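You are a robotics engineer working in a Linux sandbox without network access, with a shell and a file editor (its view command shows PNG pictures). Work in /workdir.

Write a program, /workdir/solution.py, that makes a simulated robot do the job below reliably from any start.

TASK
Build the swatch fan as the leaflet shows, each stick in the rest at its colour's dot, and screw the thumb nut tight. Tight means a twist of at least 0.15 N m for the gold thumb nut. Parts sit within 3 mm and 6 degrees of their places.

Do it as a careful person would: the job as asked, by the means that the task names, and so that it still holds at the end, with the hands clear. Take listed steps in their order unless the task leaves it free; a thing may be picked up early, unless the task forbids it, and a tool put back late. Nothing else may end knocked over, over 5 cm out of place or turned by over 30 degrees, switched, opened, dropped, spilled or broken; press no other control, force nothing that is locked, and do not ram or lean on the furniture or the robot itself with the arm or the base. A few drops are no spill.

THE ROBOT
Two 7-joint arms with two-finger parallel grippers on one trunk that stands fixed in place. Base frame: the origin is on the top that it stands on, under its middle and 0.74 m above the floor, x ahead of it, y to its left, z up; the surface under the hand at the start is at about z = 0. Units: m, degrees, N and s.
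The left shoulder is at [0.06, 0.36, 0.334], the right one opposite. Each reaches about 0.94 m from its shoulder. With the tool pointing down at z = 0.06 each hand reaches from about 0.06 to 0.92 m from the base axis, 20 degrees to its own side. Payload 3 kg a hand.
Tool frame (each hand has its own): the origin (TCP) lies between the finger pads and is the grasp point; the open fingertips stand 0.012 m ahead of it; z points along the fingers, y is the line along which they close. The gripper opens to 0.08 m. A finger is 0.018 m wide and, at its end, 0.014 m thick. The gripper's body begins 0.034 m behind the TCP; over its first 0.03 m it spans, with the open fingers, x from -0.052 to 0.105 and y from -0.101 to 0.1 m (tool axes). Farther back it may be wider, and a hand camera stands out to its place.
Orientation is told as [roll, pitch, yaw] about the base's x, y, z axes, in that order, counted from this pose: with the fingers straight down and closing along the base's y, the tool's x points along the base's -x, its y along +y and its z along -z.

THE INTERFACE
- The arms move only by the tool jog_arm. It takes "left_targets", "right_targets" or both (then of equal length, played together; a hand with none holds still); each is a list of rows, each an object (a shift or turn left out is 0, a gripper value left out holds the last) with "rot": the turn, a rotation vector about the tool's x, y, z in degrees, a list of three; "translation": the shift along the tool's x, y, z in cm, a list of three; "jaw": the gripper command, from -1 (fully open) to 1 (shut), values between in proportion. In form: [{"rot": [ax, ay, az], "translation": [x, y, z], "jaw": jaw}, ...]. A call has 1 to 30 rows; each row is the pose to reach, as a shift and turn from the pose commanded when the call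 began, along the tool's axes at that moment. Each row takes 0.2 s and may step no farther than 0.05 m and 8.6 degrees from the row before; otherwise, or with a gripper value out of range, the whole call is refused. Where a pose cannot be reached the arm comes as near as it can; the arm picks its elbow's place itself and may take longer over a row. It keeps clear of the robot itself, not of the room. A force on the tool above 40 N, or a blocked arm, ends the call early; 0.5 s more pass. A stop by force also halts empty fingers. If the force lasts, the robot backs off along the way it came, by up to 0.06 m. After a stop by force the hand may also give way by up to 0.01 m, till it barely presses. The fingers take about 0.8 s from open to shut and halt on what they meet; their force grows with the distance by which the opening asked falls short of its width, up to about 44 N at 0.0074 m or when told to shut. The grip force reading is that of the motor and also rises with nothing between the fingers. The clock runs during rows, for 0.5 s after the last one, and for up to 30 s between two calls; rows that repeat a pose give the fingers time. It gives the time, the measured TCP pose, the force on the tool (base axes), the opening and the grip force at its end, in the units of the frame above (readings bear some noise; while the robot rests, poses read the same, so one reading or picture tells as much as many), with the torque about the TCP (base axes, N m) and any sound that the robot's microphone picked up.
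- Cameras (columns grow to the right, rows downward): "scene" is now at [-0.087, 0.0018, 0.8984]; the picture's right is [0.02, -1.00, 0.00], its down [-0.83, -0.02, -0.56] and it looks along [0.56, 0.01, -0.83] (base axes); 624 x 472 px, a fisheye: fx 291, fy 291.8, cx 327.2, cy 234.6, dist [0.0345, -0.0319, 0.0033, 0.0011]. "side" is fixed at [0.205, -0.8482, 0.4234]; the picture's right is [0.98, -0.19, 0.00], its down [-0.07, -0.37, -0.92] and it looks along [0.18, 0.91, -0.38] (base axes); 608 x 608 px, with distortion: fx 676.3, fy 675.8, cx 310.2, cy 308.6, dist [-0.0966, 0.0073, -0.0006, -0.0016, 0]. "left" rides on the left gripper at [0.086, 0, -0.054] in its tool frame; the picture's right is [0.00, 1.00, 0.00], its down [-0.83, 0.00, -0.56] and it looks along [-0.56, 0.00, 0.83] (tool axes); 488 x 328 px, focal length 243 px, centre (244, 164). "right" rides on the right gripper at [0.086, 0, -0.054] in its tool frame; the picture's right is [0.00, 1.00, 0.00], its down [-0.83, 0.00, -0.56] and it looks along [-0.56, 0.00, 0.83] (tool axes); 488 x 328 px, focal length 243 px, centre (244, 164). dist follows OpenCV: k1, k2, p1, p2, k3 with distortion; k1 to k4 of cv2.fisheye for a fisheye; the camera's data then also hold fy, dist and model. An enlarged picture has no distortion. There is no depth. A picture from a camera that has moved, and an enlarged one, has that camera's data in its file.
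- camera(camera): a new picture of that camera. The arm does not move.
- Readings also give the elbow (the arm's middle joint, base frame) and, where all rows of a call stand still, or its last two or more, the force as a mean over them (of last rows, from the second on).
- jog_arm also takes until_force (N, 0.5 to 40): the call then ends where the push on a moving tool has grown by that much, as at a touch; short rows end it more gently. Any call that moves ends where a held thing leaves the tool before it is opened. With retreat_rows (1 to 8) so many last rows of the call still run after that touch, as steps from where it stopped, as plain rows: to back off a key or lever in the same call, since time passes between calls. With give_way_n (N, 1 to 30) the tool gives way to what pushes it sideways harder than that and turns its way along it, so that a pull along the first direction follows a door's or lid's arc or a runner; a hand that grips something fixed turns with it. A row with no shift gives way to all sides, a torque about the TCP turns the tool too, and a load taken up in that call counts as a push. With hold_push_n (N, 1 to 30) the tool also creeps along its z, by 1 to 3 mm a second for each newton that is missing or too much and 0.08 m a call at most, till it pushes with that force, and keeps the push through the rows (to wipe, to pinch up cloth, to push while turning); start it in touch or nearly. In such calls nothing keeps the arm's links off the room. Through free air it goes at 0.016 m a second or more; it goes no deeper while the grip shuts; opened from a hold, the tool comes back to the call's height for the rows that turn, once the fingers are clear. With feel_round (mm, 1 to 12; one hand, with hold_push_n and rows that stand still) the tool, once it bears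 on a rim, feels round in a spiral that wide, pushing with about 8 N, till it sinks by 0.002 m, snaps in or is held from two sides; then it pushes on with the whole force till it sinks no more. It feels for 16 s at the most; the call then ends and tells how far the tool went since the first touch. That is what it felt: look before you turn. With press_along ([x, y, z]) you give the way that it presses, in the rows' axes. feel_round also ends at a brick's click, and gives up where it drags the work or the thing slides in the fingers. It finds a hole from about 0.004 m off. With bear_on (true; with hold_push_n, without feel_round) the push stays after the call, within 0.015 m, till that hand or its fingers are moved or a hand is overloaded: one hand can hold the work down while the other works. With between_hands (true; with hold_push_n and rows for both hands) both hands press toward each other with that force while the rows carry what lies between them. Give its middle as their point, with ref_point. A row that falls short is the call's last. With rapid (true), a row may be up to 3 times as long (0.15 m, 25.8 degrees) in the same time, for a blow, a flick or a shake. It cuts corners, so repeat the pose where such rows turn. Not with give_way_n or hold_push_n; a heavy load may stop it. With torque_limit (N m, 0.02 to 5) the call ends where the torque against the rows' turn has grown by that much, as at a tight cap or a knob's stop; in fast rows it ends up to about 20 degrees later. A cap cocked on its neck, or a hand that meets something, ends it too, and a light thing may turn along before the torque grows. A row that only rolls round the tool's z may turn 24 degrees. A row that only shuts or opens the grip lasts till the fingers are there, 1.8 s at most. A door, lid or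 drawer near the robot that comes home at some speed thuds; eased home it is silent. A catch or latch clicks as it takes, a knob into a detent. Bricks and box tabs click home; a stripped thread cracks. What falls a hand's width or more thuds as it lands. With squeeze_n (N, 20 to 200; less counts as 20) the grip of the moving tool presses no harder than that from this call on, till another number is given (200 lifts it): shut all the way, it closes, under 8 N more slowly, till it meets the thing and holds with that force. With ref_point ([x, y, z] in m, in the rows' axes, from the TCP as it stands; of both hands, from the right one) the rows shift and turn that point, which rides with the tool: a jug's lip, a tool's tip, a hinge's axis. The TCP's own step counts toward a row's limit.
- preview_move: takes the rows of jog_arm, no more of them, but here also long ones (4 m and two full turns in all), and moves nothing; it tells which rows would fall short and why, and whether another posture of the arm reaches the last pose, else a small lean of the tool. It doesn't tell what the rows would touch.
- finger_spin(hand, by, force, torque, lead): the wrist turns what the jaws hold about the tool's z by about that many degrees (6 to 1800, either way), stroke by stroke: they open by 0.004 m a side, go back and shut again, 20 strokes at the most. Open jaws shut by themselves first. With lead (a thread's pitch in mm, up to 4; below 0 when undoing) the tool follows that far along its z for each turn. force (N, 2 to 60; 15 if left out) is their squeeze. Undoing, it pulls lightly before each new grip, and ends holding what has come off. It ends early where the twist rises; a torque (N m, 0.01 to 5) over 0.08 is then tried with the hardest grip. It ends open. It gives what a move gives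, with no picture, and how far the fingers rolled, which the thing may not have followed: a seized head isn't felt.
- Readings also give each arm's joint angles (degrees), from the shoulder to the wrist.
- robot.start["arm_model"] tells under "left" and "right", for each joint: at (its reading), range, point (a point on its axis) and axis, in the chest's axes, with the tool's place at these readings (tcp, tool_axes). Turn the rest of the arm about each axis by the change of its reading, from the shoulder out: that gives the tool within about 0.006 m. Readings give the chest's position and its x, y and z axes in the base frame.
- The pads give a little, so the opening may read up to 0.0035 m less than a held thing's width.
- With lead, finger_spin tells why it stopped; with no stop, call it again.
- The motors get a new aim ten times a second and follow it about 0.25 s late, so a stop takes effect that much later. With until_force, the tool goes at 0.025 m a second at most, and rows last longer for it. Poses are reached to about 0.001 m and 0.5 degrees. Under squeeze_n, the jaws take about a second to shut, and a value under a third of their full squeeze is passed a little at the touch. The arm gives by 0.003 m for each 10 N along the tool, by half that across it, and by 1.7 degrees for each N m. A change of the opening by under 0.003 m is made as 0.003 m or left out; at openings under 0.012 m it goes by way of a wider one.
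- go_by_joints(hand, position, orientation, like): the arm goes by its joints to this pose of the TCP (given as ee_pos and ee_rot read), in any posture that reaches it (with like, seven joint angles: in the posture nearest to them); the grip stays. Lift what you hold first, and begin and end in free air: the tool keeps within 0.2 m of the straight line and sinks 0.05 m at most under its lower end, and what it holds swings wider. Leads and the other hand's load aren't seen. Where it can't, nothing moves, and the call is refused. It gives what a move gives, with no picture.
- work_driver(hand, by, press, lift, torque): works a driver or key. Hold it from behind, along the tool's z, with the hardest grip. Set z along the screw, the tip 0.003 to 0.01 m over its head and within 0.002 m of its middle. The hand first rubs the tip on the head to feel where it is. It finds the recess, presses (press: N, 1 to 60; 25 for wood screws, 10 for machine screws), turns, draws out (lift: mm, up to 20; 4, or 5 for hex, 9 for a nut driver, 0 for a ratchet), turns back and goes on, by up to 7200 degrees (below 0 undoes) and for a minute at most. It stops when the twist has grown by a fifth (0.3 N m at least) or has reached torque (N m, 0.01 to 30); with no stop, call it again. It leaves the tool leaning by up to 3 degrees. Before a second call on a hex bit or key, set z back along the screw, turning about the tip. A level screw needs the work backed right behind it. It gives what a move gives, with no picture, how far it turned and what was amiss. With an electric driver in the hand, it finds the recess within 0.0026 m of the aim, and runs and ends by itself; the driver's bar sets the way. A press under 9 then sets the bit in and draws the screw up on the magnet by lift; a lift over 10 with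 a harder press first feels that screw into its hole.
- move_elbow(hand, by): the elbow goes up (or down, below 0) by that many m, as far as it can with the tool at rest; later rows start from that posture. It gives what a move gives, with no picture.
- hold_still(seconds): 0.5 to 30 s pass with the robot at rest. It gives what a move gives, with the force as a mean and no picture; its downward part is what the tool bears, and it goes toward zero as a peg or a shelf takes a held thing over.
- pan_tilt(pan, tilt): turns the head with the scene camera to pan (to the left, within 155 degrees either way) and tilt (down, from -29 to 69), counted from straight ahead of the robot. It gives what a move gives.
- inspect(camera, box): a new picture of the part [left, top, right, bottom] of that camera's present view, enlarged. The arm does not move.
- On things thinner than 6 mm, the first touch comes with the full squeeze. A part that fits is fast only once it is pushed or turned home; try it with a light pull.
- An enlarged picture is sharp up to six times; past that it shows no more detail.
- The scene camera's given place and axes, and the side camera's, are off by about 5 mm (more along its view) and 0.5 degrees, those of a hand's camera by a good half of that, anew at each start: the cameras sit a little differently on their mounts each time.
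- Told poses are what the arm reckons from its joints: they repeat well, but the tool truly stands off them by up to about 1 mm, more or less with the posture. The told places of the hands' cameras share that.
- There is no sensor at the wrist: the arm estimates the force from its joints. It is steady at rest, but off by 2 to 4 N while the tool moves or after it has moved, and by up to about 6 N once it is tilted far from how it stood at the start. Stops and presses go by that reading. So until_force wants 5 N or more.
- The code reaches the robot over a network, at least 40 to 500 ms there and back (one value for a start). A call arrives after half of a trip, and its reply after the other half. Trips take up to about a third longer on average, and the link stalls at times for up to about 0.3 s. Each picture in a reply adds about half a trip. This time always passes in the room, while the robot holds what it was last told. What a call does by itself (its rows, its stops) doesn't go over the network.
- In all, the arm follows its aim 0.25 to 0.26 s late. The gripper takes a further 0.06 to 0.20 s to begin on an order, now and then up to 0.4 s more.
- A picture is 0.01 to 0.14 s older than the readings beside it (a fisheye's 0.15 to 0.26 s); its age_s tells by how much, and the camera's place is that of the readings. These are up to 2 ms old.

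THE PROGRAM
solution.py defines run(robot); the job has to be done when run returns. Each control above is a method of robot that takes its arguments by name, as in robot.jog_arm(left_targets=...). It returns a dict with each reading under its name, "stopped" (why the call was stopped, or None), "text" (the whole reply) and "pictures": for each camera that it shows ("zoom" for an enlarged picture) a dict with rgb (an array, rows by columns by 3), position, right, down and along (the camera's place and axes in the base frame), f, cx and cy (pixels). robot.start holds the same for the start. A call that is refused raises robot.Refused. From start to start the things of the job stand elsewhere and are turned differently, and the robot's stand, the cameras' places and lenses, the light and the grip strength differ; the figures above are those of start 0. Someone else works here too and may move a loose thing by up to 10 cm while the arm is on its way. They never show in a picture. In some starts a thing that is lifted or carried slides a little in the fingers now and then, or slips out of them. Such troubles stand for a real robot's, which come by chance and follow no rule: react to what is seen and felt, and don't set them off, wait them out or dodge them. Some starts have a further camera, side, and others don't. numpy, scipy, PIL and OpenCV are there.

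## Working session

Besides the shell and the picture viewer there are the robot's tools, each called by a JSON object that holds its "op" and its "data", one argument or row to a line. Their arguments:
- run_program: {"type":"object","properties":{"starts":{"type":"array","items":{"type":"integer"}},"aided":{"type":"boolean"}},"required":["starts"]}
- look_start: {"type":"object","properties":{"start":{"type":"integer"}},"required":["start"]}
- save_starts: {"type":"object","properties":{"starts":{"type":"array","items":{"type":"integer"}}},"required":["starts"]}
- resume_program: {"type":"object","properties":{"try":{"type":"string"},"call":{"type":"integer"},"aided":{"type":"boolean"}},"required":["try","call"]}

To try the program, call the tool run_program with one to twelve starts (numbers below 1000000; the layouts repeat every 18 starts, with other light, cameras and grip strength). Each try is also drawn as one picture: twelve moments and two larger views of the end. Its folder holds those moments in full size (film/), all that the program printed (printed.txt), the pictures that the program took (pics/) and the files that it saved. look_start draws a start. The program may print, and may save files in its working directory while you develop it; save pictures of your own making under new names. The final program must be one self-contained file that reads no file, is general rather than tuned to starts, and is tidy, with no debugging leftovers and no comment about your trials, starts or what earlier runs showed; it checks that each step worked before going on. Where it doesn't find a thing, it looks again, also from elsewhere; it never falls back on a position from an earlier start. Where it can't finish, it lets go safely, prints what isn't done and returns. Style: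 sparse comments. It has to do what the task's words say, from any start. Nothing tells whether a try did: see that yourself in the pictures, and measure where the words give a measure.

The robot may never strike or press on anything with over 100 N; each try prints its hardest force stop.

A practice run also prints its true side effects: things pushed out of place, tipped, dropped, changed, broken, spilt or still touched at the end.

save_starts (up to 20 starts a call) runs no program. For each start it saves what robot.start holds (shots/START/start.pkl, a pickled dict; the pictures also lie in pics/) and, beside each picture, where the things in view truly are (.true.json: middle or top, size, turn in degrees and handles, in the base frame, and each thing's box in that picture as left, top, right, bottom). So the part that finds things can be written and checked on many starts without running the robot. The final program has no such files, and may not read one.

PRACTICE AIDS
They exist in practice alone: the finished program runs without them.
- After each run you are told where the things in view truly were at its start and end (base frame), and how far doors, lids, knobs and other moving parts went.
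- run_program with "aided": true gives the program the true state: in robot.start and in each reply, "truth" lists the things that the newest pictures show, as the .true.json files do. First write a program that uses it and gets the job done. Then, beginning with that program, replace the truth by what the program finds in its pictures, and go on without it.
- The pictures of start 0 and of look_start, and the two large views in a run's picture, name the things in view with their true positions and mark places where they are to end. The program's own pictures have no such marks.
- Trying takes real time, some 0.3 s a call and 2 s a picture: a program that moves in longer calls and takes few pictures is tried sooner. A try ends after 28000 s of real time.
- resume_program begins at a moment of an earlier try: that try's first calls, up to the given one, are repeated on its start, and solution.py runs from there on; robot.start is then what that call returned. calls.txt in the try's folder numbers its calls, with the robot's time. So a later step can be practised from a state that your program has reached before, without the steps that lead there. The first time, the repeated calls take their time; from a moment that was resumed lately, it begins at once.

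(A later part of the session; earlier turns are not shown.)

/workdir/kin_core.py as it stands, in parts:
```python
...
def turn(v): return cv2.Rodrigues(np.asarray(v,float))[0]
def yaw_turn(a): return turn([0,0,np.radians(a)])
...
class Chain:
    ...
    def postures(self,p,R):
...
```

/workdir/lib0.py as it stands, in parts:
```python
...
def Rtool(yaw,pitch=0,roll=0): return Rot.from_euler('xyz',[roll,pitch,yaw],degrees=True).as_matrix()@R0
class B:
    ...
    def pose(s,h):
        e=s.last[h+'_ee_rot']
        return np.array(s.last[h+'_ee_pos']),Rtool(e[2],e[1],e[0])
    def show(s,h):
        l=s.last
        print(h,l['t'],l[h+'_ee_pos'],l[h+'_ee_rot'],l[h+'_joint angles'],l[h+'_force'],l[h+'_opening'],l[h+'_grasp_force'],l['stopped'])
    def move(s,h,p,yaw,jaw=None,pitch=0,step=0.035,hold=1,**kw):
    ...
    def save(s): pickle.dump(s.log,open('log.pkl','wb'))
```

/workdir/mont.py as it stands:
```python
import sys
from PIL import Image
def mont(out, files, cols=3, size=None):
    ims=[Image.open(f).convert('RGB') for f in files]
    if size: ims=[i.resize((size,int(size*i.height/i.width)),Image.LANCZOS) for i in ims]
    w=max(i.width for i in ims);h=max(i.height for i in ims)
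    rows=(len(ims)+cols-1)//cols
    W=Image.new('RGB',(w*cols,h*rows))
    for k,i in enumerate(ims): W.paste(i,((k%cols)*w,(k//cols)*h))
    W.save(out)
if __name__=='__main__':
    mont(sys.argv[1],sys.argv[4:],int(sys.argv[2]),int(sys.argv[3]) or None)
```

{"op": "run_program", "data": {
  "starts": [3],
  "aided": true
}}

```text
start 3: the program ran to its end; ended at 57 s after 48 calls; force stops 0; side effects: none; picture: runs/004_start3/film.png
truly, at the start (base frame, m): swatch stand middle [0.316, -0.042, 0.028], turned -84.0 degrees; purple display stick middle [0.324, 0.211, 0.019], turned -93.0 degrees; blue display stick middle [0.285, -0.303, 0.019], turned -89.0 degrees; teal display stick middle [0.286, -0.345, 0.019], turned -89.0 degrees; green display stick middle [0.328, 0.294, 0.019], turned -93.0 degrees; yellow display stick middle [0.322, 0.169, 0.019], turned -93.0 degrees; orange display stick middle [0.285, -0.261, 0.019], turned -89.0 degrees; red display stick middle [0.326, 0.252, 0.019], turned -93.0 degrees; gold thumb nut middle [0.275, -0.381, 0.015], turned 102.0 degrees; swatch fan leaflet middle [0.562, -0.161, 0.133], turned -86.0 degrees; parts board middle [0.286, -0.324, 0.009], turned -89.0 degrees
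truly, at the end (base frame, m): swatch stand middle [0.316, -0.042, 0.028], turned -84.0 degrees; purple display stick middle [0.324, 0.211, 0.019], turned -93.0 degrees; blue display stick middle [0.285, -0.303, 0.019], turned -89.0 degrees; teal display stick middle [0.286, -0.345, 0.019], turned -89.0 degrees; green display stick middle [0.328, 0.294, 0.019], turned -93.0 degrees; yellow display stick middle [0.322, 0.169, 0.019], turned -93.0 degrees; orange display stick middle [0.285, -0.261, 0.019], turned -89.0 degrees; red display stick middle [0.326, 0.252, 0.019], turned -93.0 degrees; gold thumb nut middle [0.275, -0.381, 0.015], turned 102.0 degrees; parts board middle [0.326, 0.231, 0.009], turned -93.0 degrees; purple towel middle [0.368, 0.464, 0.023], its own corners [[0.29, 0.528, 0.003], [0.362, 0.411, 0.002], [0.479, 0.407, 0.003], [0.334, 0.546, 0.011]], 25% lying open
7, -5.3, 65.0, 166.1, 17.1, 16.9, 105.8]
right_elbow: [0.0811, -0.288, 0.652]
chest position: [0.0002, 0.0001, 0.3342]
chest axes: [[1.0, 0.0, 0.0], [0.0, 1.0, 0.0], [0.0, 0.0, 1.0]]
head pan, tilt: [-16.4, 68.8]
want [ 55.   7.  -2. 156.   1.  16.  46.]
right 35.6 [0.3029, -0.0435, 0.085] [0.0, -0.1, 5.9] [52.7, 7.4, -0.2, 156.1, -0.1, 16.5, 46.7] [-0.3, -1.0, 0.8] 0.08 0.1 None
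aim [ 0.3032 -0.0435  0.085 ]
right 37.2 [0.303, -0.0436, 0.0853] [0.0, 0.0, 6.0] [52.6, 7.4, -0.1, 156.1, -0.2, 16.6, 46.6] [-0.5, -0.6, 0.6] 0.08 0.0 None
aim [ 0.3035 -0.0435  0.085 ]
right 38.3 [0.3035, -0.043, 0.0847] [0.0, 0.0, 6.0] [52.6, 7.6, -0.1, 155.9, -0.2, 16.5, 46.6] [-1.0, -0.1, 0.8] 0.08 0.2 None
aim [ 0.3038 -0.0435  0.085 ]
right 39.4 [0.3044, -0.0434, 0.0847] [0.0, 0.0, 6.0] [52.5, 7.6, -0.1, 155.8, -0.2, 16.6, 46.4] [0.7, 0.0, -0.2] 0.08 0.1 None
aim [ 0.3038 -0.0432  0.085 ]
right 40.5 [0.3034, -0.043, 0.0856] [-0.1, 0.0, 6.1] [52.6, 7.4, -0.1, 155.9, -0.2, 16.7, 46.6] [-0.1, 0.2, -0.3] 0.08 0.0 None
aim [ 0.3038 -0.0429  0.085 ]
right 41.5 [0.3033, -0.0429, 0.0846] [0.0, -0.1, 6.0] [52.6, 7.6, -0.1, 155.9, -0.2, 16.5, 46.6] [0.1, 0.1, -0.4] 0.08 0.0 None
aim [ 0.3038 -0.0434  0.085 ]
right 42.6 [0.3044, -0.0434, 0.0846] [0.0, 0.0, 6.0] [52.5, 7.6, -0.1, 155.8, -0.2, 16.5, 46.4] [0.0, 0.4, 0.0] 0.08 0.1 None
aim [ 0.3038 -0.0439  0.085 ]
right 43.7 [0.3042, -0.0443, 0.0856] [0.0, 0.0, 6.0] [52.4, 7.3, -0.1, 156.0, -0.2, 16.6, 46.4] [-0.7, -0.9, -0.2] 0.08 0.1 None
aim [ 0.3038 -0.0439  0.0855]
right 44.8 [0.3032, -0.0438, 0.0852] [0.0, -0.1, 6.1] [52.5, 7.3, -0.1, 156.1, -0.2, 16.6, 46.6] [-1.0, -0.9, -0.4] 0.08 0.1 None
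aim [ 0.3038 -0.0439  0.086 ]
right 45.9 [0.3043, -0.0445, 0.0864] [0.2, 0.4, 6.0] [51.9, 7.2, 0.4, 155.9, 1.2, 17.1, 45.1] [0.0, 0.3, -0.1] 0.08 0.1 None
aim [ 0.3038 -0.0439  0.086 ]
right 46.9 [0.3033, -0.043, 0.0853] [-0.1, -0.1, 6.1] [52.5, 7.4, 0.0, 155.9, -0.2, 16.6, 46.6] [0.1, 0.3, 0.2] 0.08 0.1 None
aim [ 0.3038 -0.0439  0.086 ]
right 48.0 [0.3041, -0.0441, 0.0864] [0.0, 0.0, 6.0] [52.4, 7.2, -0.1, 156.1, -0.2, 16.8, 46.4] [0.7, -0.3, 0.3] 0.08 0.0 None
right 50.7 [0.3249, 0.2105, 0.1] [0.1, -0.1, -3.2] [64.7, 32.2, 0.5, 109.6, -0.4, 38.1, 68.6] [-0.4, -1.2, 0.2] 0.08 0.1 None
right 52.4 [0.3241, 0.2112, 0.0501] [0.0, 0.0, -3.2] [64.7, 38.2, 0.5, 108.2, -0.6, 33.6, 68.8] [1.1, -0.5, 0.1] 0.0281 0.2 None
right 56.6 [0.3235, 0.2413, 0.0603] [0.0, 0.0, 87.1] [49.5, 42.5, 18.1, 101.1, -19.4, 39.5, -8.8] [0.3, -1.2, -0.1] 0.0281 0.0 None
```

```bash
cd /workdir; grep -v '^left_\|^right_\|^chest\|^head' runs/004_start3/printed.txt | head -28 | cut -c1-200; python3 mont.py a.png 4 488 $(ls runs/004_start3/pics/*.png | sed -n 9,28p)
```

```text
left 1.0 [0.606, 0.0459, 0.3095] [0.0, 0.0, 0.0] [25.9, 15.2, 4.4, 101.8, -1.3, 63.0, 30.8] [0.0, 0.1, 0.0] 0.08 0.1 None
left 4.5 [0.5193, 0.4599, 0.3105] [0.0, 0.0, 0.0] [4.0, -12.2, -15.8, 135.1, -3.9, 56.7, -9.2] [-0.4, -0.1, 1.0] 0.08 0.0 None
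right 5.6 [0.3874, -0.3731, 0.3256] [-0.1, 0.1, 0.0] [-1.0, -40.2, -1.2, 156.5, -1.0, 63.8, -1.5] [-0.4, -0.1, -0.7] 0.08 0.0 None
right 7.5 [0.5204, -0.4603, 0.3103] [-0.1, 0.1, 0.0] [-3.9, -11.7, -8.1, 135.0, -2.1, 56.7, -10.6] [0.1, 0.4, 0.3] 0.08 0.1 None
right 11.2 [0.3294, -0.05, 0.3102] [0.2, -0.2, -0.1] [19.3, -25.6, 28.4, 145.3, 14.0, 58.1, 37.9] [0.3, -0.3, -0.2] 0.08 0.1 None
right 13.3 [0.3131, -0.0421, 0.1703] [0.2, -0.1, 6.3] [18.3, -8.4, 34.6, 154.7, 9.1, 32.4, 38.7] [0.2, -0.6, 1.3] 0.08 0.0 None
right 16.1 [0.3131, -0.0422, 0.17] [-0.2, 0.3, 55.8] [23.3, -7.8, 29.3, 154.4, 6.7, 32.8, -9.1] [-0.7, -0.3, -0.2] 0.08 0.1 None
right 19.9 [0.3129, -0.0424, 0.1694] [0.0, 0.1, -43.9] [13.7, -8.8, 39.4, 154.6, 10.5, 32.7, 87.8] [0.0, -0.5, 0.0] 0.08 0.2 None
t: 19.9
right joints allow a turn about the tool's z of: [70.0, -300.0]
want [ 66.   8.  -5. 151.   2.  21. -22.]
right 23.7 [0.2729, 0.0114, 0.0999] [0.0, -0.1, 81.0] [65.6, 7.9, -5.1, 151.1, 2.1, 20.9, -22.3] [0.2, 0.5, 0.7] 0.08 0.1 None
want [ 56.   8.  -3. 151.   1.  21.  22.]
right 26.2 [0.3144, -0.017, 0.0997] [0.0, -0.2, 31.0] [55.6, 7.8, -2.0, 151.3, 0.7, 20.7, 22.0] [-0.4, -0.5, -0.2] 0.08 0.0 None
want [ 48.   4.  -0. 158.  -0.  19.  67.]
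right 28.8 [0.3196, -0.067, 0.0997] [0.0, -0.1, -18.9] [56.8, 3.6, -8.0, 157.7, 1.4, 18.7, 66.4] [0.2, -1.6, 0.0] 0.08 0.0 None
want [-12.  -6.  66. 166.  18.  17. 105.]
right 32.4 [0.2847, -0.1035, 0.0999] [-0.1, 0.1, -69.0] [-11.7, -5.3, 65.0, 166.1, 17.1, 16.9, 105.8] [-1.0, -1.0, -1.0] 0.08 0.0 None
t: 32.4
want [ 55.   7.  -2. 156.   1.  16.  46.]
right 35.6 [0.3029, -0.0435, 0.085] [0.0, -0.1, 5.9] [52.7, 7.4, -0.2, 156.1, -0.1, 16.5, 46.7] [-0.3, -1.0, 0.8] 0.08 0.1 None
aim [ 0.3032 -0.0435  0.085 ]
right 37.2 [0.303, -0.0436, 0.0853] [0.0, 0.0, 6.0] [52.6, 7.4, -0.1, 156.1, -0.2, 16.6, 46.6] [-0.5, -0.6, 0.6] 0.08 0.0 None
aim [ 0.3035 -0.0435  0.085 ]
right 38.3 [0.3035, -0.043, 0.0847] [0.0, 0.0, 6.0] [52.6, 7.6, -0.1, 155.9, -0.2, 16.5, 46.6] [-1.0, -0.1, 0.8] 0.08 0.2 None
aim [ 0.3038 -0.0435  0.085 ]
right 39.4 [0.3044, -0.0434, 0.0847] [0.0, 0.0, 6.0] [52.5, 7.6, -0.1, 155.8, -0.2, 16.6, 46.4] [0.7, 0.0, -0.2] 0.08 0.1 None
aim [ 0.3038 -0.0432  0.085 ]
```

View /workdir/a.png

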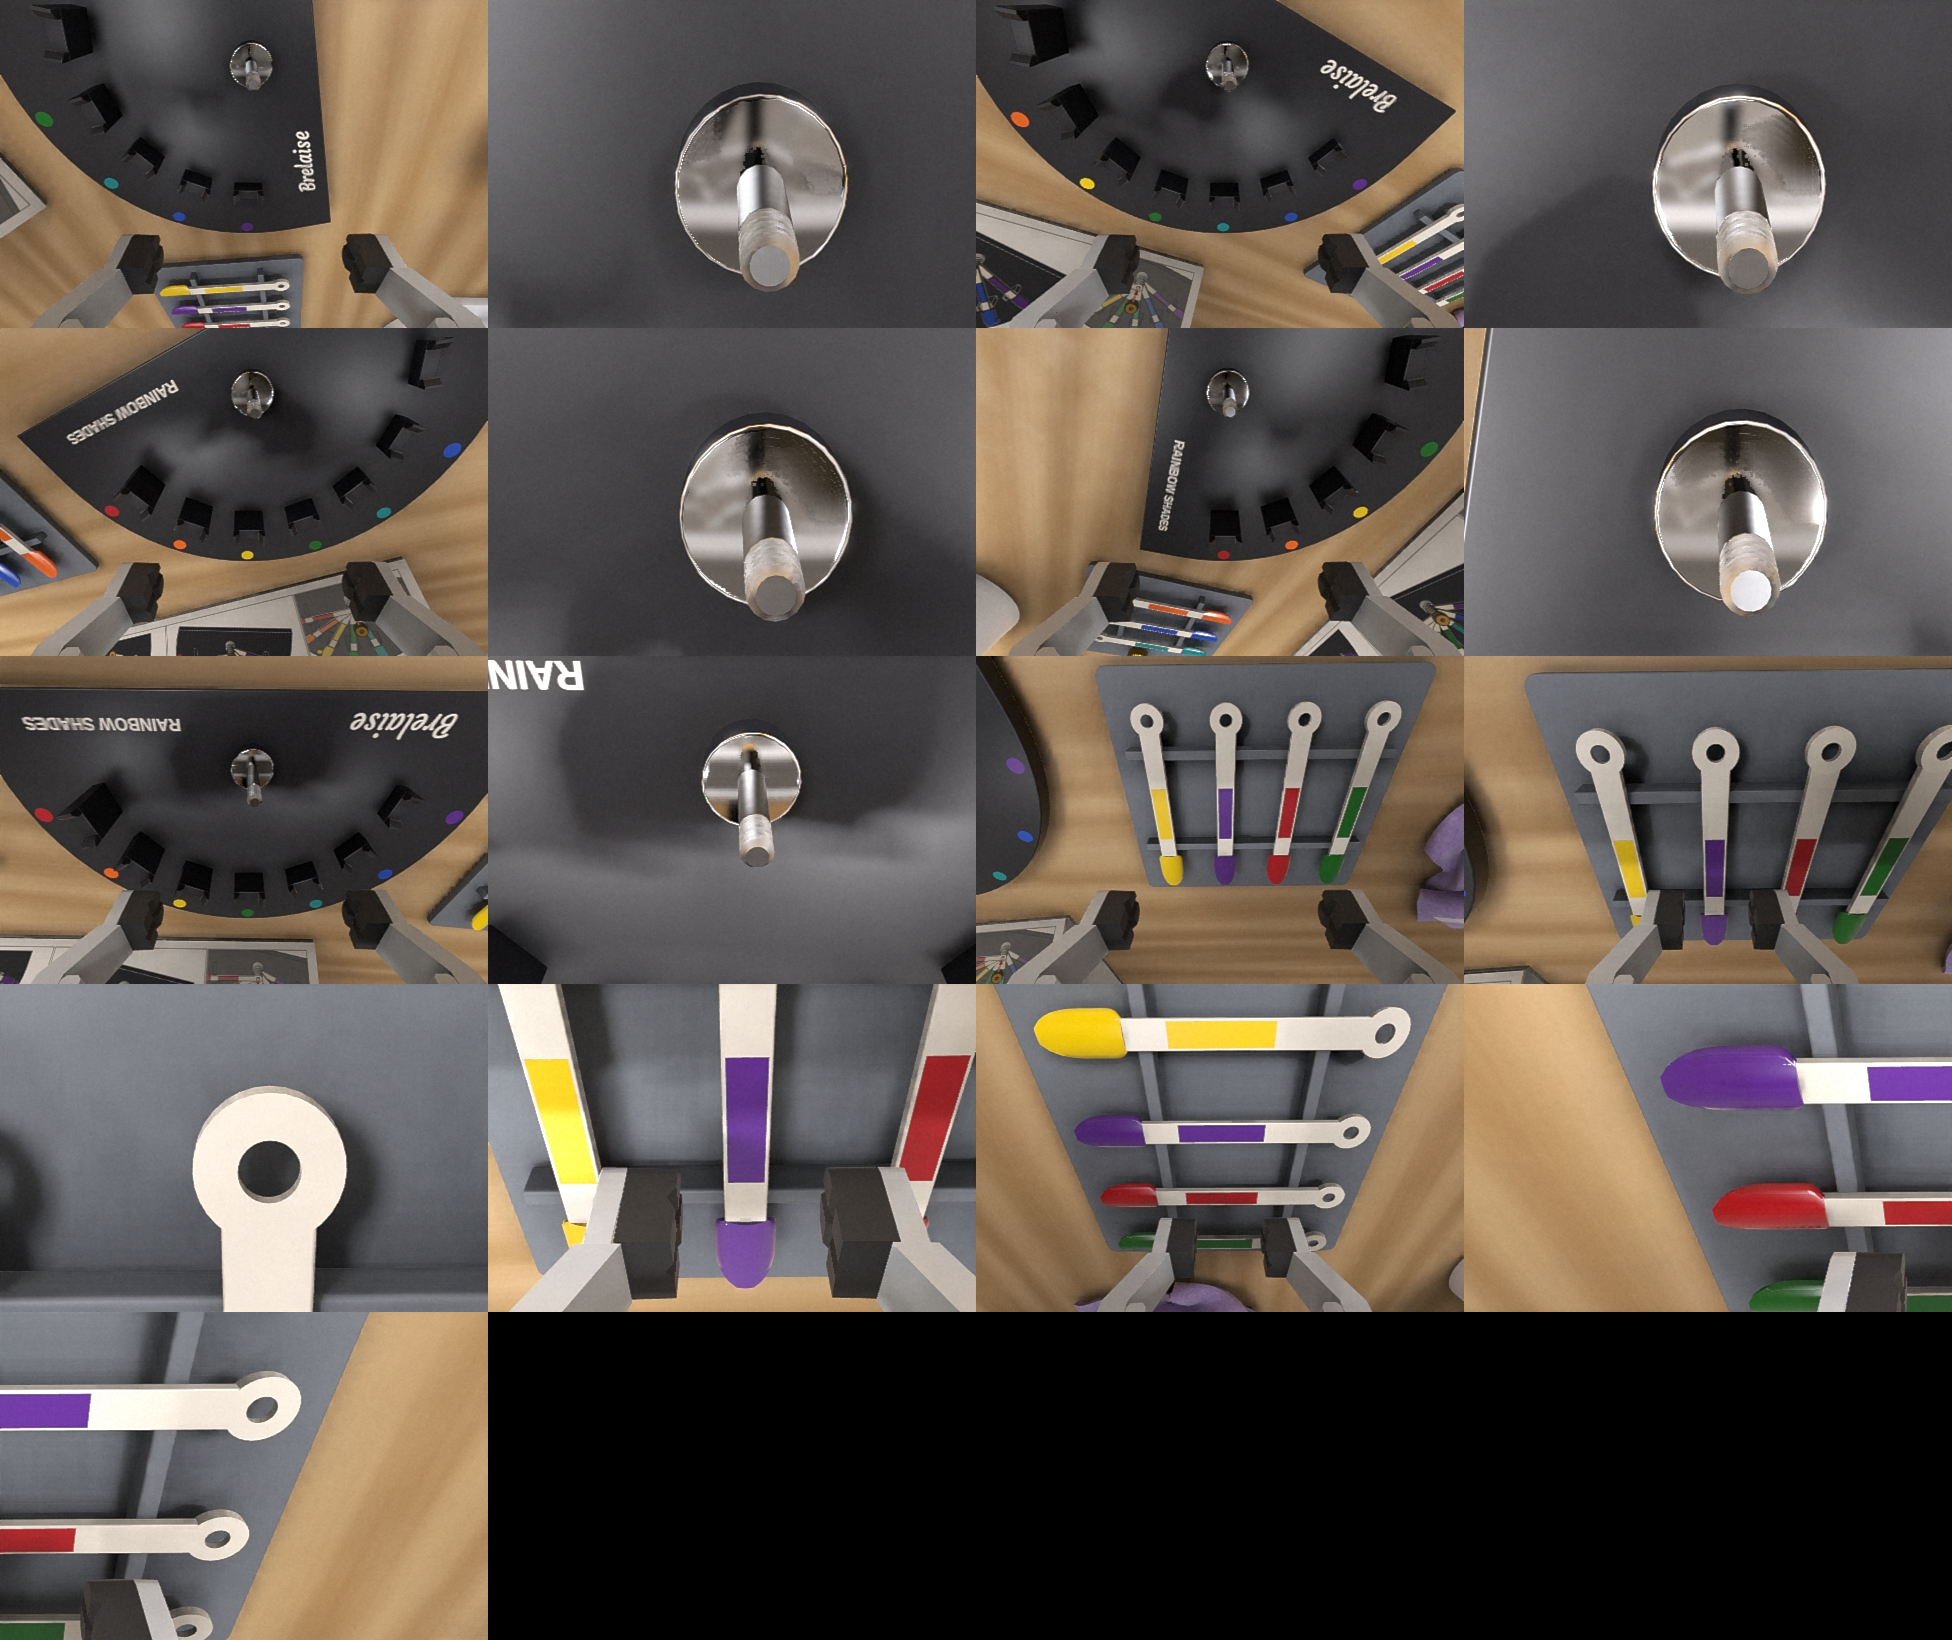

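```bash
cd /workdir; cat > an3.py <<'EOF'
import pickle,numpy as np,cv2,sys
from kin_core import *
from lib0 import Rtool
from scipy.ndimage import map_coordinates, gaussian_filter1d
np.set_printoptions(precision=3,suppress=True,linewidth=150)
def cam(e,off):
    p=e['pic'];A=np.array([p['right'],p['down'],p['along']]).T
    U,_,V=np.linalg.svd(A);A=U@V
    r=e['state'][e['hand']+'_ee_rot'];R=Rtool(r[2],r[1],r[0])
    return p['position']+R@off[:3]/1000, turn(R@np.radians(off[3:]))@A
def proj(e,off,P):
    c,A=cam(e,off);d=(P-c)@A;p=e['pic']
    return np.c_[p['cx']-.5+p['f']*d[:,0]/d[:,2],p['cy']-.5+p['f']*d[:,1]/d[:,2]],d[:,2]
def hit(e,off,uv,z):
    c,A=cam(e,off);p=e['pic'];d=A@[(uv[0]-p['cx']+.5)/p['f'],(uv[1]-p['cy']+.5)/p['f'],1];return c+d*(z-c[2])/d[2]
def model(g):
    R,back,h,rd,rr,da=g[:6]
    a=np.radians(np.arange(-88,89,2.));n=np.c_[np.cos(a),np.sin(a)]
    P=[R*n];N=[n];K=[0*a]
    y=np.arange(-130,131,6.);P.append(np.c_[-back+0*y,y]);N.append(np.tile([-1,0],(len(y),1)));K.append(0*y)
    x=np.arange(-30,0,4.)
    for s in(1,-1):P.append(np.c_[x,s*R+0*x]);N.append(np.tile([0,s],(len(x),1)));K.append(0*x)
    for i in range(7):
        b=np.radians(da*(3-i));a=np.arange(12)*np.pi/6;n=np.c_[np.cos(a),np.sin(a)]
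        P.append(rd*np.array([np.cos(b),np.sin(b)])+rr*n);N.append(n);K.append(0*a+1)
    P=np.vstack(P);N=np.vstack(N)
    return np.c_[P,h+0*P[:,0]]/1000,np.c_[N,0*N[:,0]],np.concatenate(K)
def world(x,P): return P@yaw_turn(x[2]).T+[x[0]/1000,x[1]/1000,0]
def measure(e,off,x,g,reach):
    P,N,K=model(g);u,z=proj(e,off,world(x,P));T=np.cross(N,[0,0,1])
    t=proj(e,off,world(x,P+1e-4*T))[0]-u;t/=np.linalg.norm(t,axis=1)[:,None];n=np.c_[t[:,1],-t[:,0]]
    n*=np.sign(((proj(e,off,world(x,P+1e-4*N))[0]-u)*n).sum(1))[:,None]
    im=e['pic']['rgb'].astype('f4');s=np.arange(-reach,reach+.1,.25)
    q=u[:,None]+n[:,None]*s[None,:,None]
    c0=map_coordinates(im[...,0],[q[...,1],q[...,0]],order=1);c1=-map_coordinates(im.max(2),[q[...,1],q[...,0]],order=1)
    d=gaussian_filter1d(np.where(K[:,None]==0,c0,c1),3,axis=1,order=1)*4
    j=d.argmax(1).clip(1,len(s)-2);i=np.arange(len(j));a,b,c=d[i,j-1],d[i,j],d[i,j+1]
    o=s[j]+.25*.5*(a-c)/np.minimum(a-2*b+c,-1e-6)
    ok=(z>.02)&(u[:,0]>4)&(u[:,0]<483)&(u[:,1]>4)&(u[:,1]<323)&(b>8)&(abs(o)<reach)
    return ok,u+n*o[:,None],n
if __name__=='__main__':
    L=pickle.load(open('runs/004_start3/log.pkl','rb'))
    V=[e for e in L if e['tag'] in('cal','place')]
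    off=np.zeros(6);x=np.array([263.3,-47.5,6]);g=np.array([142,36,12,133,4.2,25.])
    dev=np.zeros((len(V),6))
    for it,reach in enumerate([12,8,4,3,2,2,2]):
        M=[measure(e,off+d,x,g,reach) for e,d in zip(V,dev)]
        def res(v,full=False):
            gg=np.r_[142,v[9:14]] if it>1 else g;P=model(gg)[0];D=v[14:].reshape(-1,6)
            r=[((proj(e,v[:6]+d,world(v[6:9],P))[0]-m)*n).sum(1)[ok] for e,d,(ok,m,n) in zip(V,D,M)]
            if full:return r
            return np.concatenate(r+[v[:3]/10,v[3:6]/1,[(v[10]-12)/.1],(D/[3,3,3,.5,.5,.5]).ravel()*(1 if it>3 else 30)])
        r=least_squares(res,np.r_[off,x,g[1:],dev.ravel()],loss='soft_l1',f_scale=.3,max_nfev=15);v=r.x;off,x=v[:6],v[6:9];dev=v[14:].reshape(-1,6)
        if it>1:g=np.r_[142,v[9:14]]
        print(off,x,g,[round(float(np.median(abs(q))),2) for q in res(v,True)])
    print(dev)
    pickle.dump((off,x,g,dev),open('ba.pkl','wb'))
    k=0
    for i,e in enumerate(L):
        if e['tag'] in('cal','place'):d=dev[k];k+=1
        if e['tag']=='post':
            for h in (20,22,24,57): print(i,h,proj(e,off+d,world(x,np.array([[0,0,h/1000]])))[0],end=' ')
            print()
EOF
python3 an3.py
```

```text
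[ 1.761 -2.389 -1.975  0.104  0.227  0.3  ] [263.819 -47.385   5.43 ] [142.   36.   12.  133.    4.2  25. ] [0.21, 0.3, 0.27, 0.33, 0.26, 0.23, 0.31, 0.42]
[ 2.042 -3.604 -1.956 -0.132  0.18   0.083] [263.702 -47.276   5.523] [142.   36.   12.  133.    4.2  25. ] [0.18, 0.23, 0.21, 0.22, 0.18, 0.16, 0.19, 0.22]
[ 2.212 -4.333 -1.925 -0.244  0.154 -0.206] [263.557 -47.267   5.775] [142.     35.926  11.999 134.17    5.112  24.965] [0.1, 0.15, 0.15, 0.11, 0.09, 0.1, 0.12, 0.15]
[ 2.146 -4.332 -1.916 -0.246  0.161 -0.202] [263.561 -47.255   5.77 ] [142.     35.895  11.999 134.163   5.172  24.963] [0.1, 0.15, 0.15, 0.09, 0.08, 0.08, 0.12, 0.15]
[ 2.727 -4.027 -1.792 -0.232  0.109  0.018] [262.929 -47.177   5.549] [142.     35.815  12.    134.183   5.172  24.956] [0.09, 0.11, 0.11, 0.07, 0.08, 0.09, 0.09, 0.15]
[ 2.724 -4.018 -1.792 -0.229  0.108  0.017] [262.943 -47.183   5.553] [142.     35.818  12.    134.183   5.174  24.957] [0.09, 0.11, 0.1, 0.07, 0.08, 0.09, 0.09, 0.15]
[ 2.724 -4.017 -1.793 -0.228  0.108  0.017] [262.943 -47.182   5.553] [142.     35.818  12.    134.182   5.174  24.957] [0.09, 0.11, 0.1, 0.07, 0.08, 0.09, 0.09, 0.15]
[[ 0.16   0.153 -0.207 -0.004  0.037 -0.021]
 [ 0.434 -0.124 -0.309 -0.051 -0.05  -0.01 ]
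 [ 0.516  0.348  0.185  0.126 -0.101  0.024]
 [-0.188  0.227 -0.342 -0.049 -0.038 -0.061]
 [-0.361 -0.29  -0.037 -0.108  0.038 -0.019]
 [-0.086 -0.089  0.095  0.031  0.076  0.03 ]
 [-0.015 -0.143  0.164  0.113 -0.047  0.099]
 [-0.2   -0.298  0.289 -0.09   0.129 -0.025]]
5 20 [[272.385 186.888]] 5 22 [[272.837 190.469]] 5 24 [[273.301 194.144]] 5 57 [[283.219 272.766]] 
7 20 [[274.458 186.074]] 7 22 [[274.949 189.656]] 7 24 [[275.454 193.334]] 7 57 [[286.251 272.059]] 
9 20 [[274.485 186.732]] 9 22 [[274.919 190.279]] 9 24 [[275.364 193.92 ]] 9 57 [[284.89  271.811]] 
11 20 [[273.45 185.62]] 11 22 [[273.837 189.166]] 11 24 [[274.233 192.806]] 11 57 [[282.724 270.683]] 
13 20 [[263.281 121.298]] 13 22 [[263.578 124.764]] 13 24 [[263.884 128.322]] 13 57 [[270.433 204.715]] 
```

```bash
cd /workdir; cat > an4.py <<'EOF'
from an3 import *
L=pickle.load(open('runs/004_start3/log.pkl','rb'))
V=[e for e in L if e['tag'] in('cal','place')]
off,x,g,dev=pickle.load(open('ba.pkl','rb'))
ims=[]
for e,d in zip(V,dev):
    ok,m,n=measure(e,off+d,x,g,2);u=proj(e,off+d,world(x,model(g)[0]))[0];r=((m-u)*n).sum(1)
    im=cv2.resize(e['pic']['rgb'],None,fx=1.5,fy=1.5)
    for a,b,c in zip(u[ok],n[ok],r[ok]):
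        cv2.line(im,tuple((a*1.5).astype(int)),tuple(((a+b*c*30)*1.5).astype(int)),(0,255,0),1)
    ims.append(im)
cv2.imwrite('a.png',np.vstack([np.hstack(ims[i:i+2]) for i in(2,4,6)])[...,::-1])
for i,e in enumerate(L): print(i,e['tag'],e['pic']['position'],e['pic']['along']*100,e['pic']['age_s'],e['pic']['f'],e['pic']['cx'],e['pic']['cy'])
EOF
python3 an4.py
```

```text
0  [-0.104 -0.017  0.88 ] [ 34.76 -10.23 -93.2 ] 0.197 291.0 327.2 234.6
1 cal [ 0.228 -0.051  0.224] [ 55.95   6.27 -82.65] 0.099 242.9 244.0 164.0
2 cal [ 0.265 -0.113  0.224] [ 31.58  45.96 -83.02] 0.121 242.9 244.0 164.0
3 cal [0.251 0.018 0.223] [ 40.38 -39.02 -82.75] 0.099 242.9 244.0 164.0
4 place [ 0.259 -0.074  0.153] [  8.9   55.62 -82.63] 0.114 242.9 244.0 164.0
5 post [ 0.259 -0.074  0.153] [  8.93  55.62 -82.62] 0.097 995.8 244.0 590.4
6 place [ 0.24  -0.061  0.153] [ 48.41  29.06 -82.54] 0.122 242.9 244.0 164.0
7 post [ 0.24  -0.061  0.153] [ 48.38  29.1  -82.54] 0.095 995.8 244.0 590.4
8 place [ 0.238 -0.039  0.154] [ 53.28 -18.34 -82.62] 0.119 242.9 244.0 164.0
9 post [ 0.238 -0.039  0.154] [ 53.29 -18.31 -82.62] 0.093 995.8 244.0 590.4
10 place [ 0.254 -0.023  0.154] [ 20.   -52.54 -82.7 ] 0.124 242.9 244.0 164.0
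11 post [ 0.254 -0.023  0.154] [ 20.03 -52.53 -82.7 ] 0.111 995.8 244.0 590.4
12 place [ 0.217 -0.053  0.139] [ 55.98   5.81 -82.66] 0.096 242.9 244.0 164.0
13 post [ 0.217 -0.053  0.139] [ 55.98   5.78 -82.66] 0.092 569.0 244.0 243.7
14 stick [0.239 0.215 0.153] [ 56.22  -3.13 -82.64] 0.112 242.9 244.0 164.0
15 stick [0.238 0.216 0.104] [ 56.13  -3.27 -82.69] 0.113 242.9 244.0 164.0
16 eye [0.238 0.216 0.104] [ 56.13  -3.27 -82.69] 0.12 796.6 244.0 406.7
17 tip [0.238 0.216 0.104] [ 56.13  -3.27 -82.69] 0.12 531.1 244.0 30.6
18 stickside [0.319 0.155 0.114] [  3.    56.04 -82.77] 0.108 242.9 244.0 164.0
19 stickside [0.319 0.155 0.114] [  3.01  56.04 -82.77] 0.125 485.7 488.0 128.0
20 stickside [0.319 0.155 0.114] [  3.01  56.04 -82.77] 0.112 485.7 0.0 128.0
```

View /workdir/a.png

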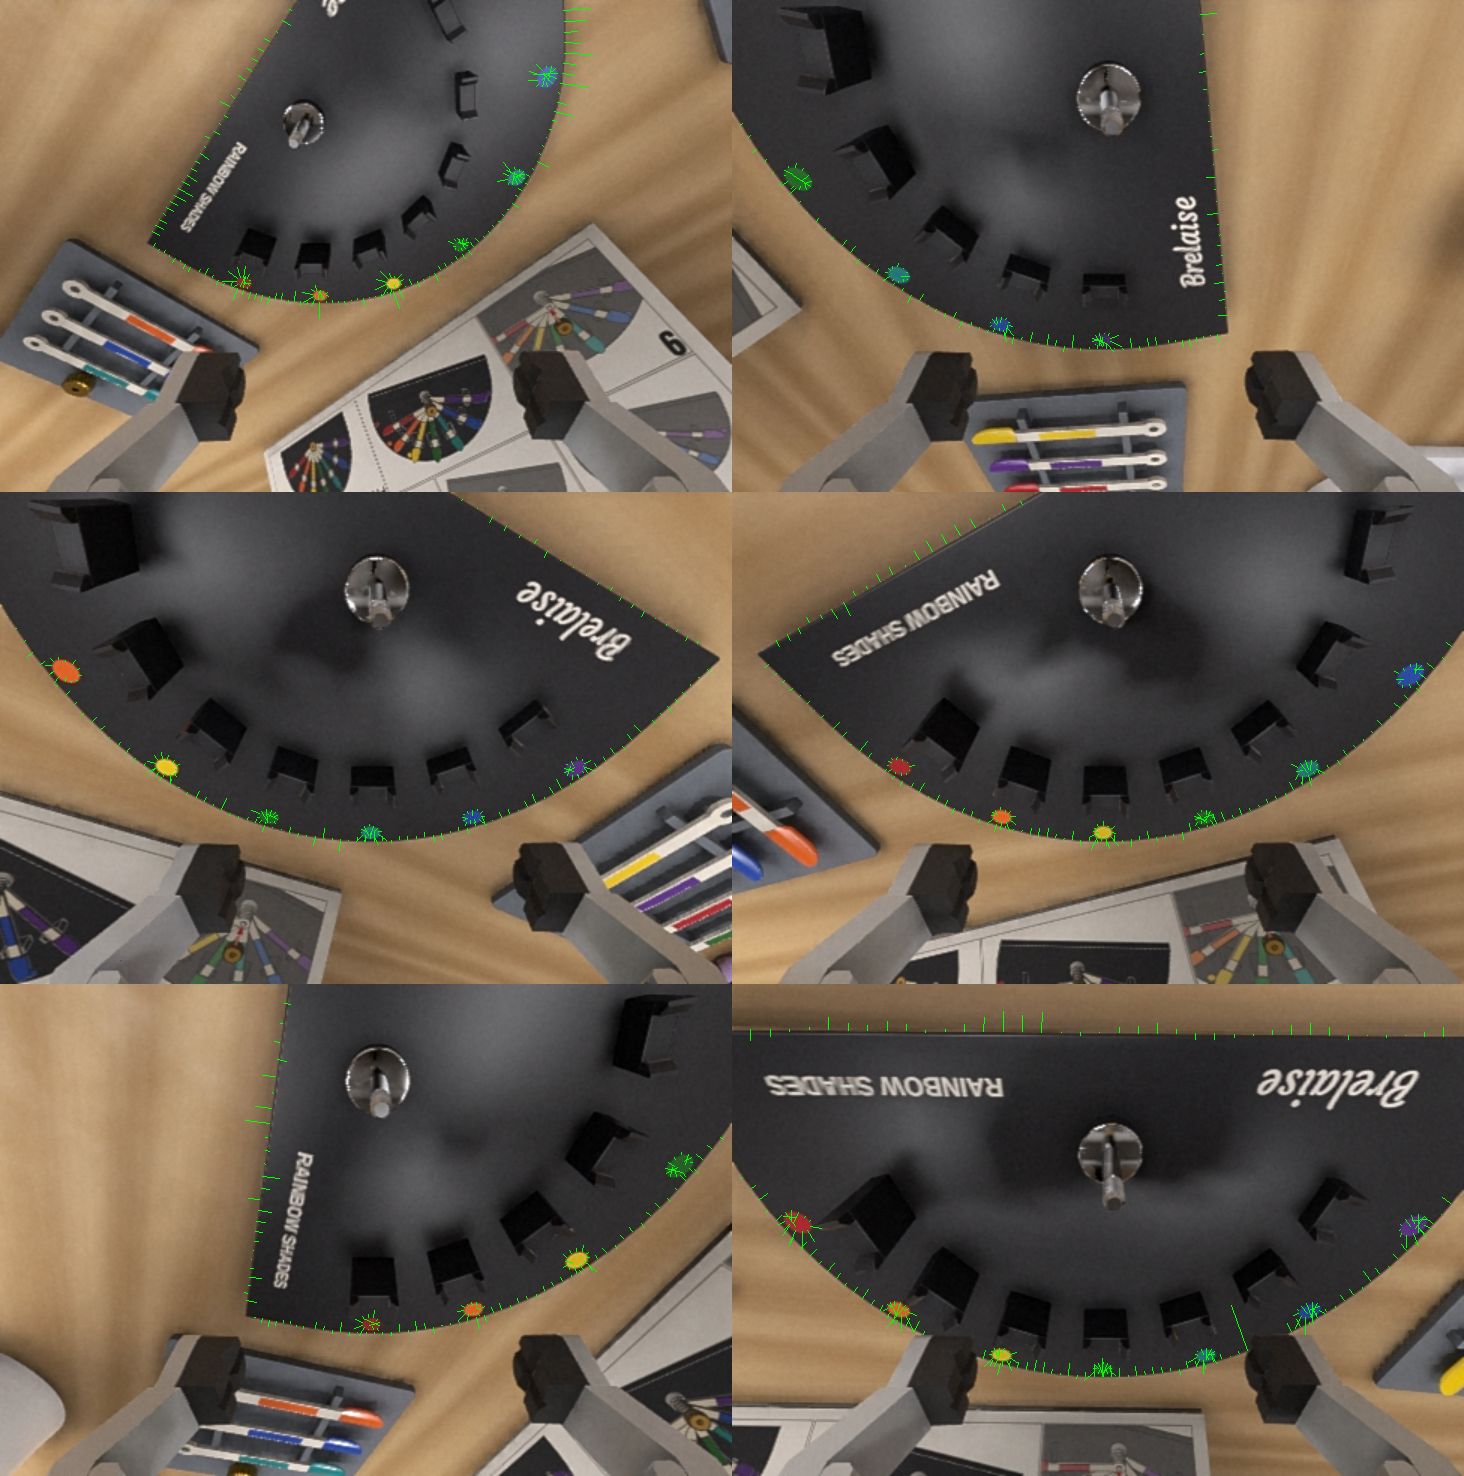

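```bash
cd /workdir; cat > an5.py <<'EOF'
from an3 import *
L=pickle.load(open('runs/004_start3/log.pkl','rb'))
off,x,g,dev=pickle.load(open('ba.pkl','rb'))
def rect(e,off,o,a,b,ra,rb,s=10):
    A,Bv=np.meshgrid(np.arange(*ra,1/s),np.arange(*rb,1/s))
    P=o+(A[...,None]*a+Bv[...,None]*b)/1000
    u=proj(e,off,P.reshape(-1,3))[0].reshape(*A.shape,2).astype('f4')
    im=cv2.remap(e['pic']['rgb'],u[...,0],u[...,1],cv2.INTER_CUBIC)
    for t in range(int(np.ceil(ra[0]/5))*5,ra[1],5):
        c=int((t-ra[0])*s);cv2.line(im,(c,0),(c,14 if t%10==0 else 7),(0,255,0),1)
        if t%10==0:cv2.putText(im,str(t),(c+2,24),0,.4,(0,255,0))
    for t in range(int(np.ceil(rb[0]/5))*5,rb[1],5):
        c=int((t-rb[0])*s);cv2.line(im,(0,c),(10,c),(0,255,0),1);cv2.putText(im,str(t),(12,c+4),0,.4,(0,255,0))
    return im
if __name__=='__main__':
  for z in(.019,.020,.021):
    print(z,hit(L[16],off,(269.5,184),z)*1000,hit(L[14],off,(1225.5-976,720-656),z)*1000,hit(L[19],off,(262,1408-1312),z)*1000)
  o=hit(L[16],off,(269.5,184),.0205);R=yaw_turn(-3.2)
  ims=[rect(L[i],off,o,R[:,0],-R[:,1],(-12,135),(-12,12)) for i in(14,15,16,17,19,20)]
  cv2.imwrite('a.png',np.vstack(ims)[...,::-1])
EOF
python3 an5.py
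```

```text
0.019 [264.058 213.706  19.   ] [264.709 213.485  19.   ] [377.463 205.794  19.   ]
0.02 [263.721 213.689  20.   ] [264.498 213.47   20.   ] [376.9  205.24  20.  ]
0.021 [263.385 213.672  21.   ] [264.286 213.454  21.   ] [376.338 204.685  21.   ]
```

View /workdir/a.png

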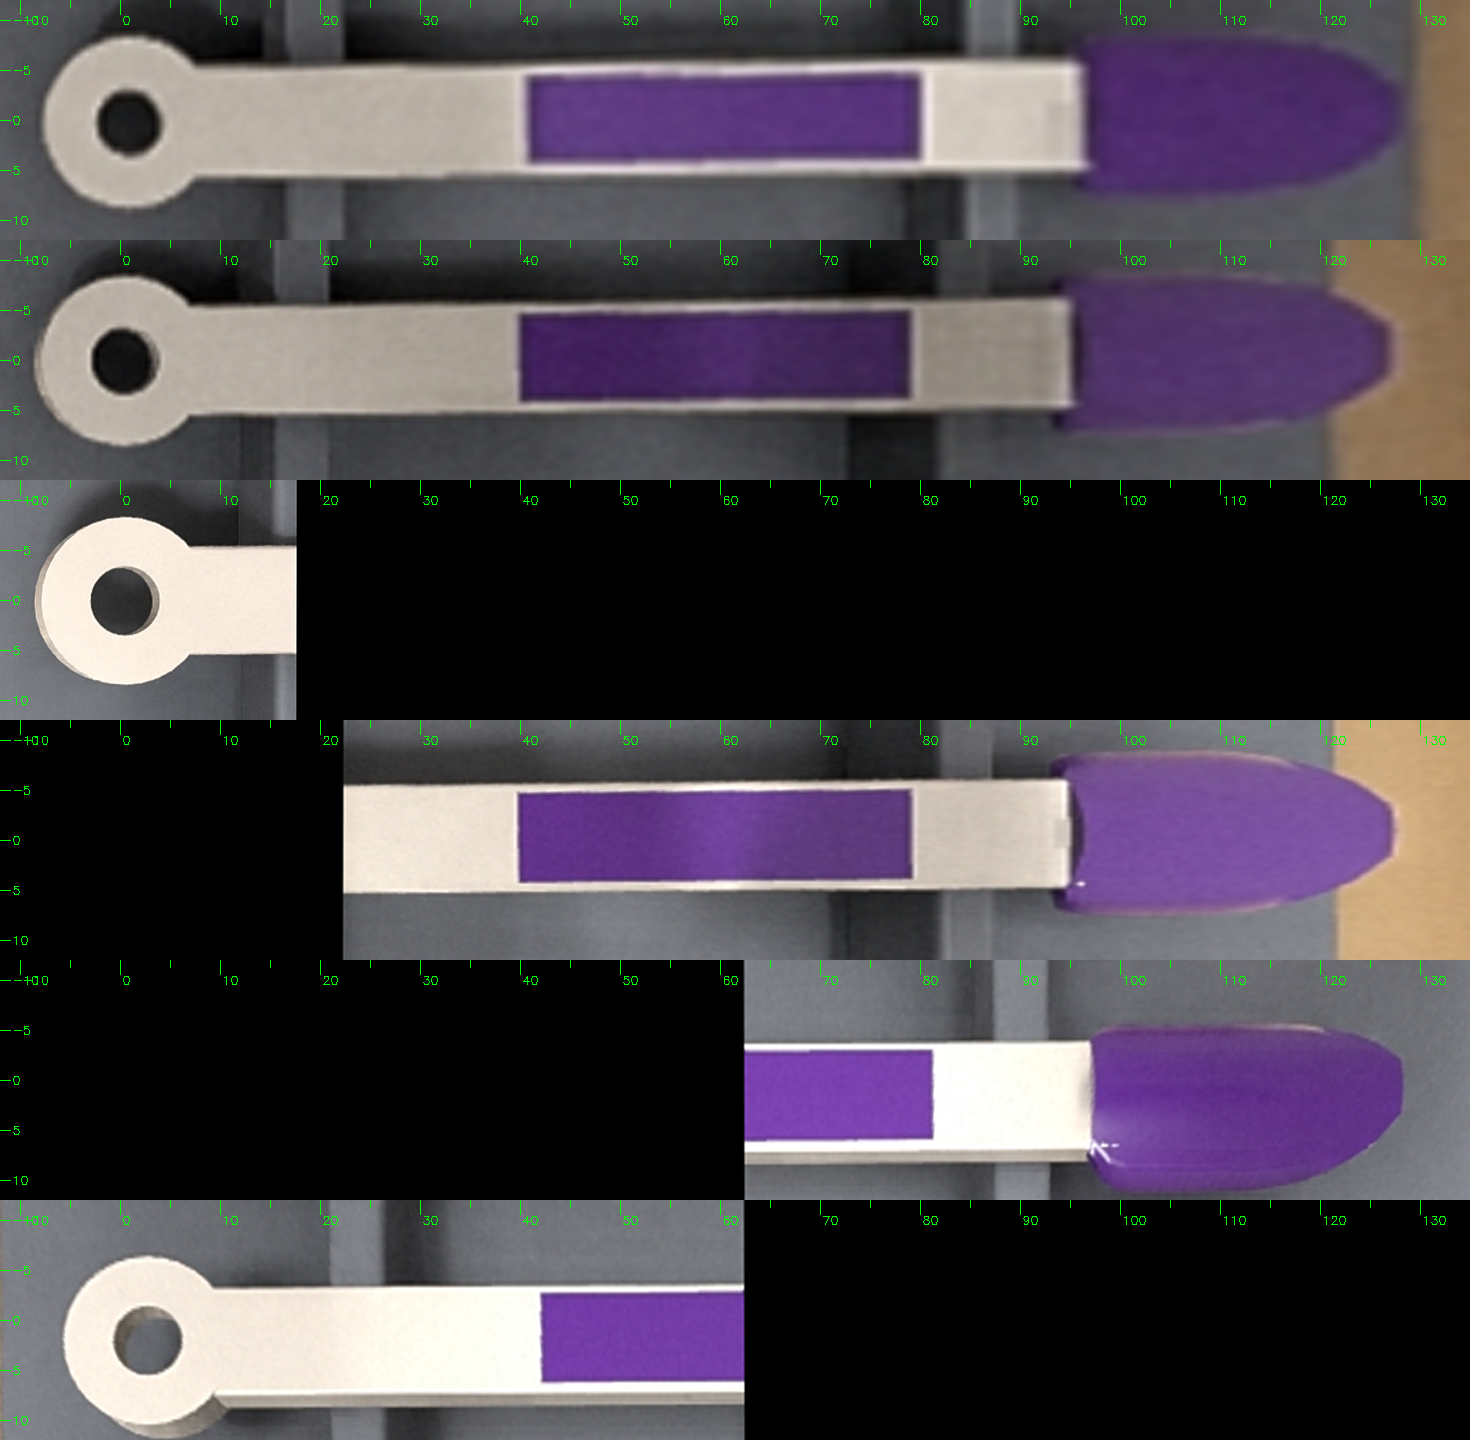

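```bash
cd /workdir
cat kin_core.py lib0.py > solution.py; cat >> solution.py <<'EOF'
def run(robot):
    b=B(robot); ch={h:Chain(robot.start,h) for h in('left','right')}
    T={t['name']:t for t in robot.start['truth']}
    for h,s in (('left',1),('right',-1)):
        p=b.pose(h)[0]; p[2]=max(p[2],0.31); b.move(h,p,0); b.move(h,[0.52,0.46*s,0.31],0)
    def go(h,p,yaw):
        c,q=ch[h].postures(np.array(p),Rtool(yaw))[0]
        b.last=robot.go_by_joints(hand=h,position=list(p),orientation=[0,0,yaw],like=list(q)); b.show(h)
    def rel(d,n=1,hold=1,jaw=None,**kw):
        rows=[dict(translation=list(np.array(d)*100*min(k,n)/n)) for k in range(1,n+1+hold)]
        if jaw is not None:
            for r in rows:r['jaw']=jaw
        b.last=robot.jog_arm(right_targets=rows,**kw); b.show('right')
    a=5.6; post=np.array([.2635,-.0473,0])
    def at(r,ang,z,side=0): return post+yaw_turn(a+ang)@[r,side,z]
    b.move('right',[0.33,-0.05,0.31],0)
    go('right',at(0.04,0,0.12),a)
    b.cam('right',tag='open'); b.cam('right',[100,222,190,312],tag='open'); b.cam('right',[298,222,388,312],tag='open')
    rel([0,0,0],jaw=0.5,hold=5);b.cam('right',[184,222,304,312],tag='half')
    rel([0,0,0],jaw=1,hold=5);b.cam('right',[184,222,304,312],tag='shut')
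    print('small moves')
    for d in [[0,0,0]]*2+[[-.0004,0,0]]*4+[[0,.0004,0]]*4+[[0,0,.0004]]*3: rel(d,hold=2)
    print('longer')
    for d in [[.012,0,0],[-.012,0,0],[0,.012,0],[0,-.012,0],[0,0,.012],[0,0,-.012]]: rel(d,n=2,hold=3)
    b.last=robot.hold_still(seconds=2);b.show('right')
    def probe(name,p,yaw,z):
        print(name); p=np.array(p,float); p[2]=.08; go('right',p,yaw); p[2]=z+.012+.005; b.move('right',p,yaw)
        rel([0,0,.010],n=10,hold=0,until_force=6); print(b.last['text'].split('\n')[0:2])
        b.last=robot.hold_still(seconds=.6);b.show('right'); p[2]=.08; b.move('right',p,yaw)
    probe('plate',at(.045,0,0),a,.012)
    probe('post',at(0,0,0),a,.057)
    probe('table',at(.17,-20,0),a,0)
    probe('rest3',at(.088,0,0),a,.036)
    probe('stick',[.32,.211,0],-3,.02)
    b.save()
EOF
```

```text
(no output)
```

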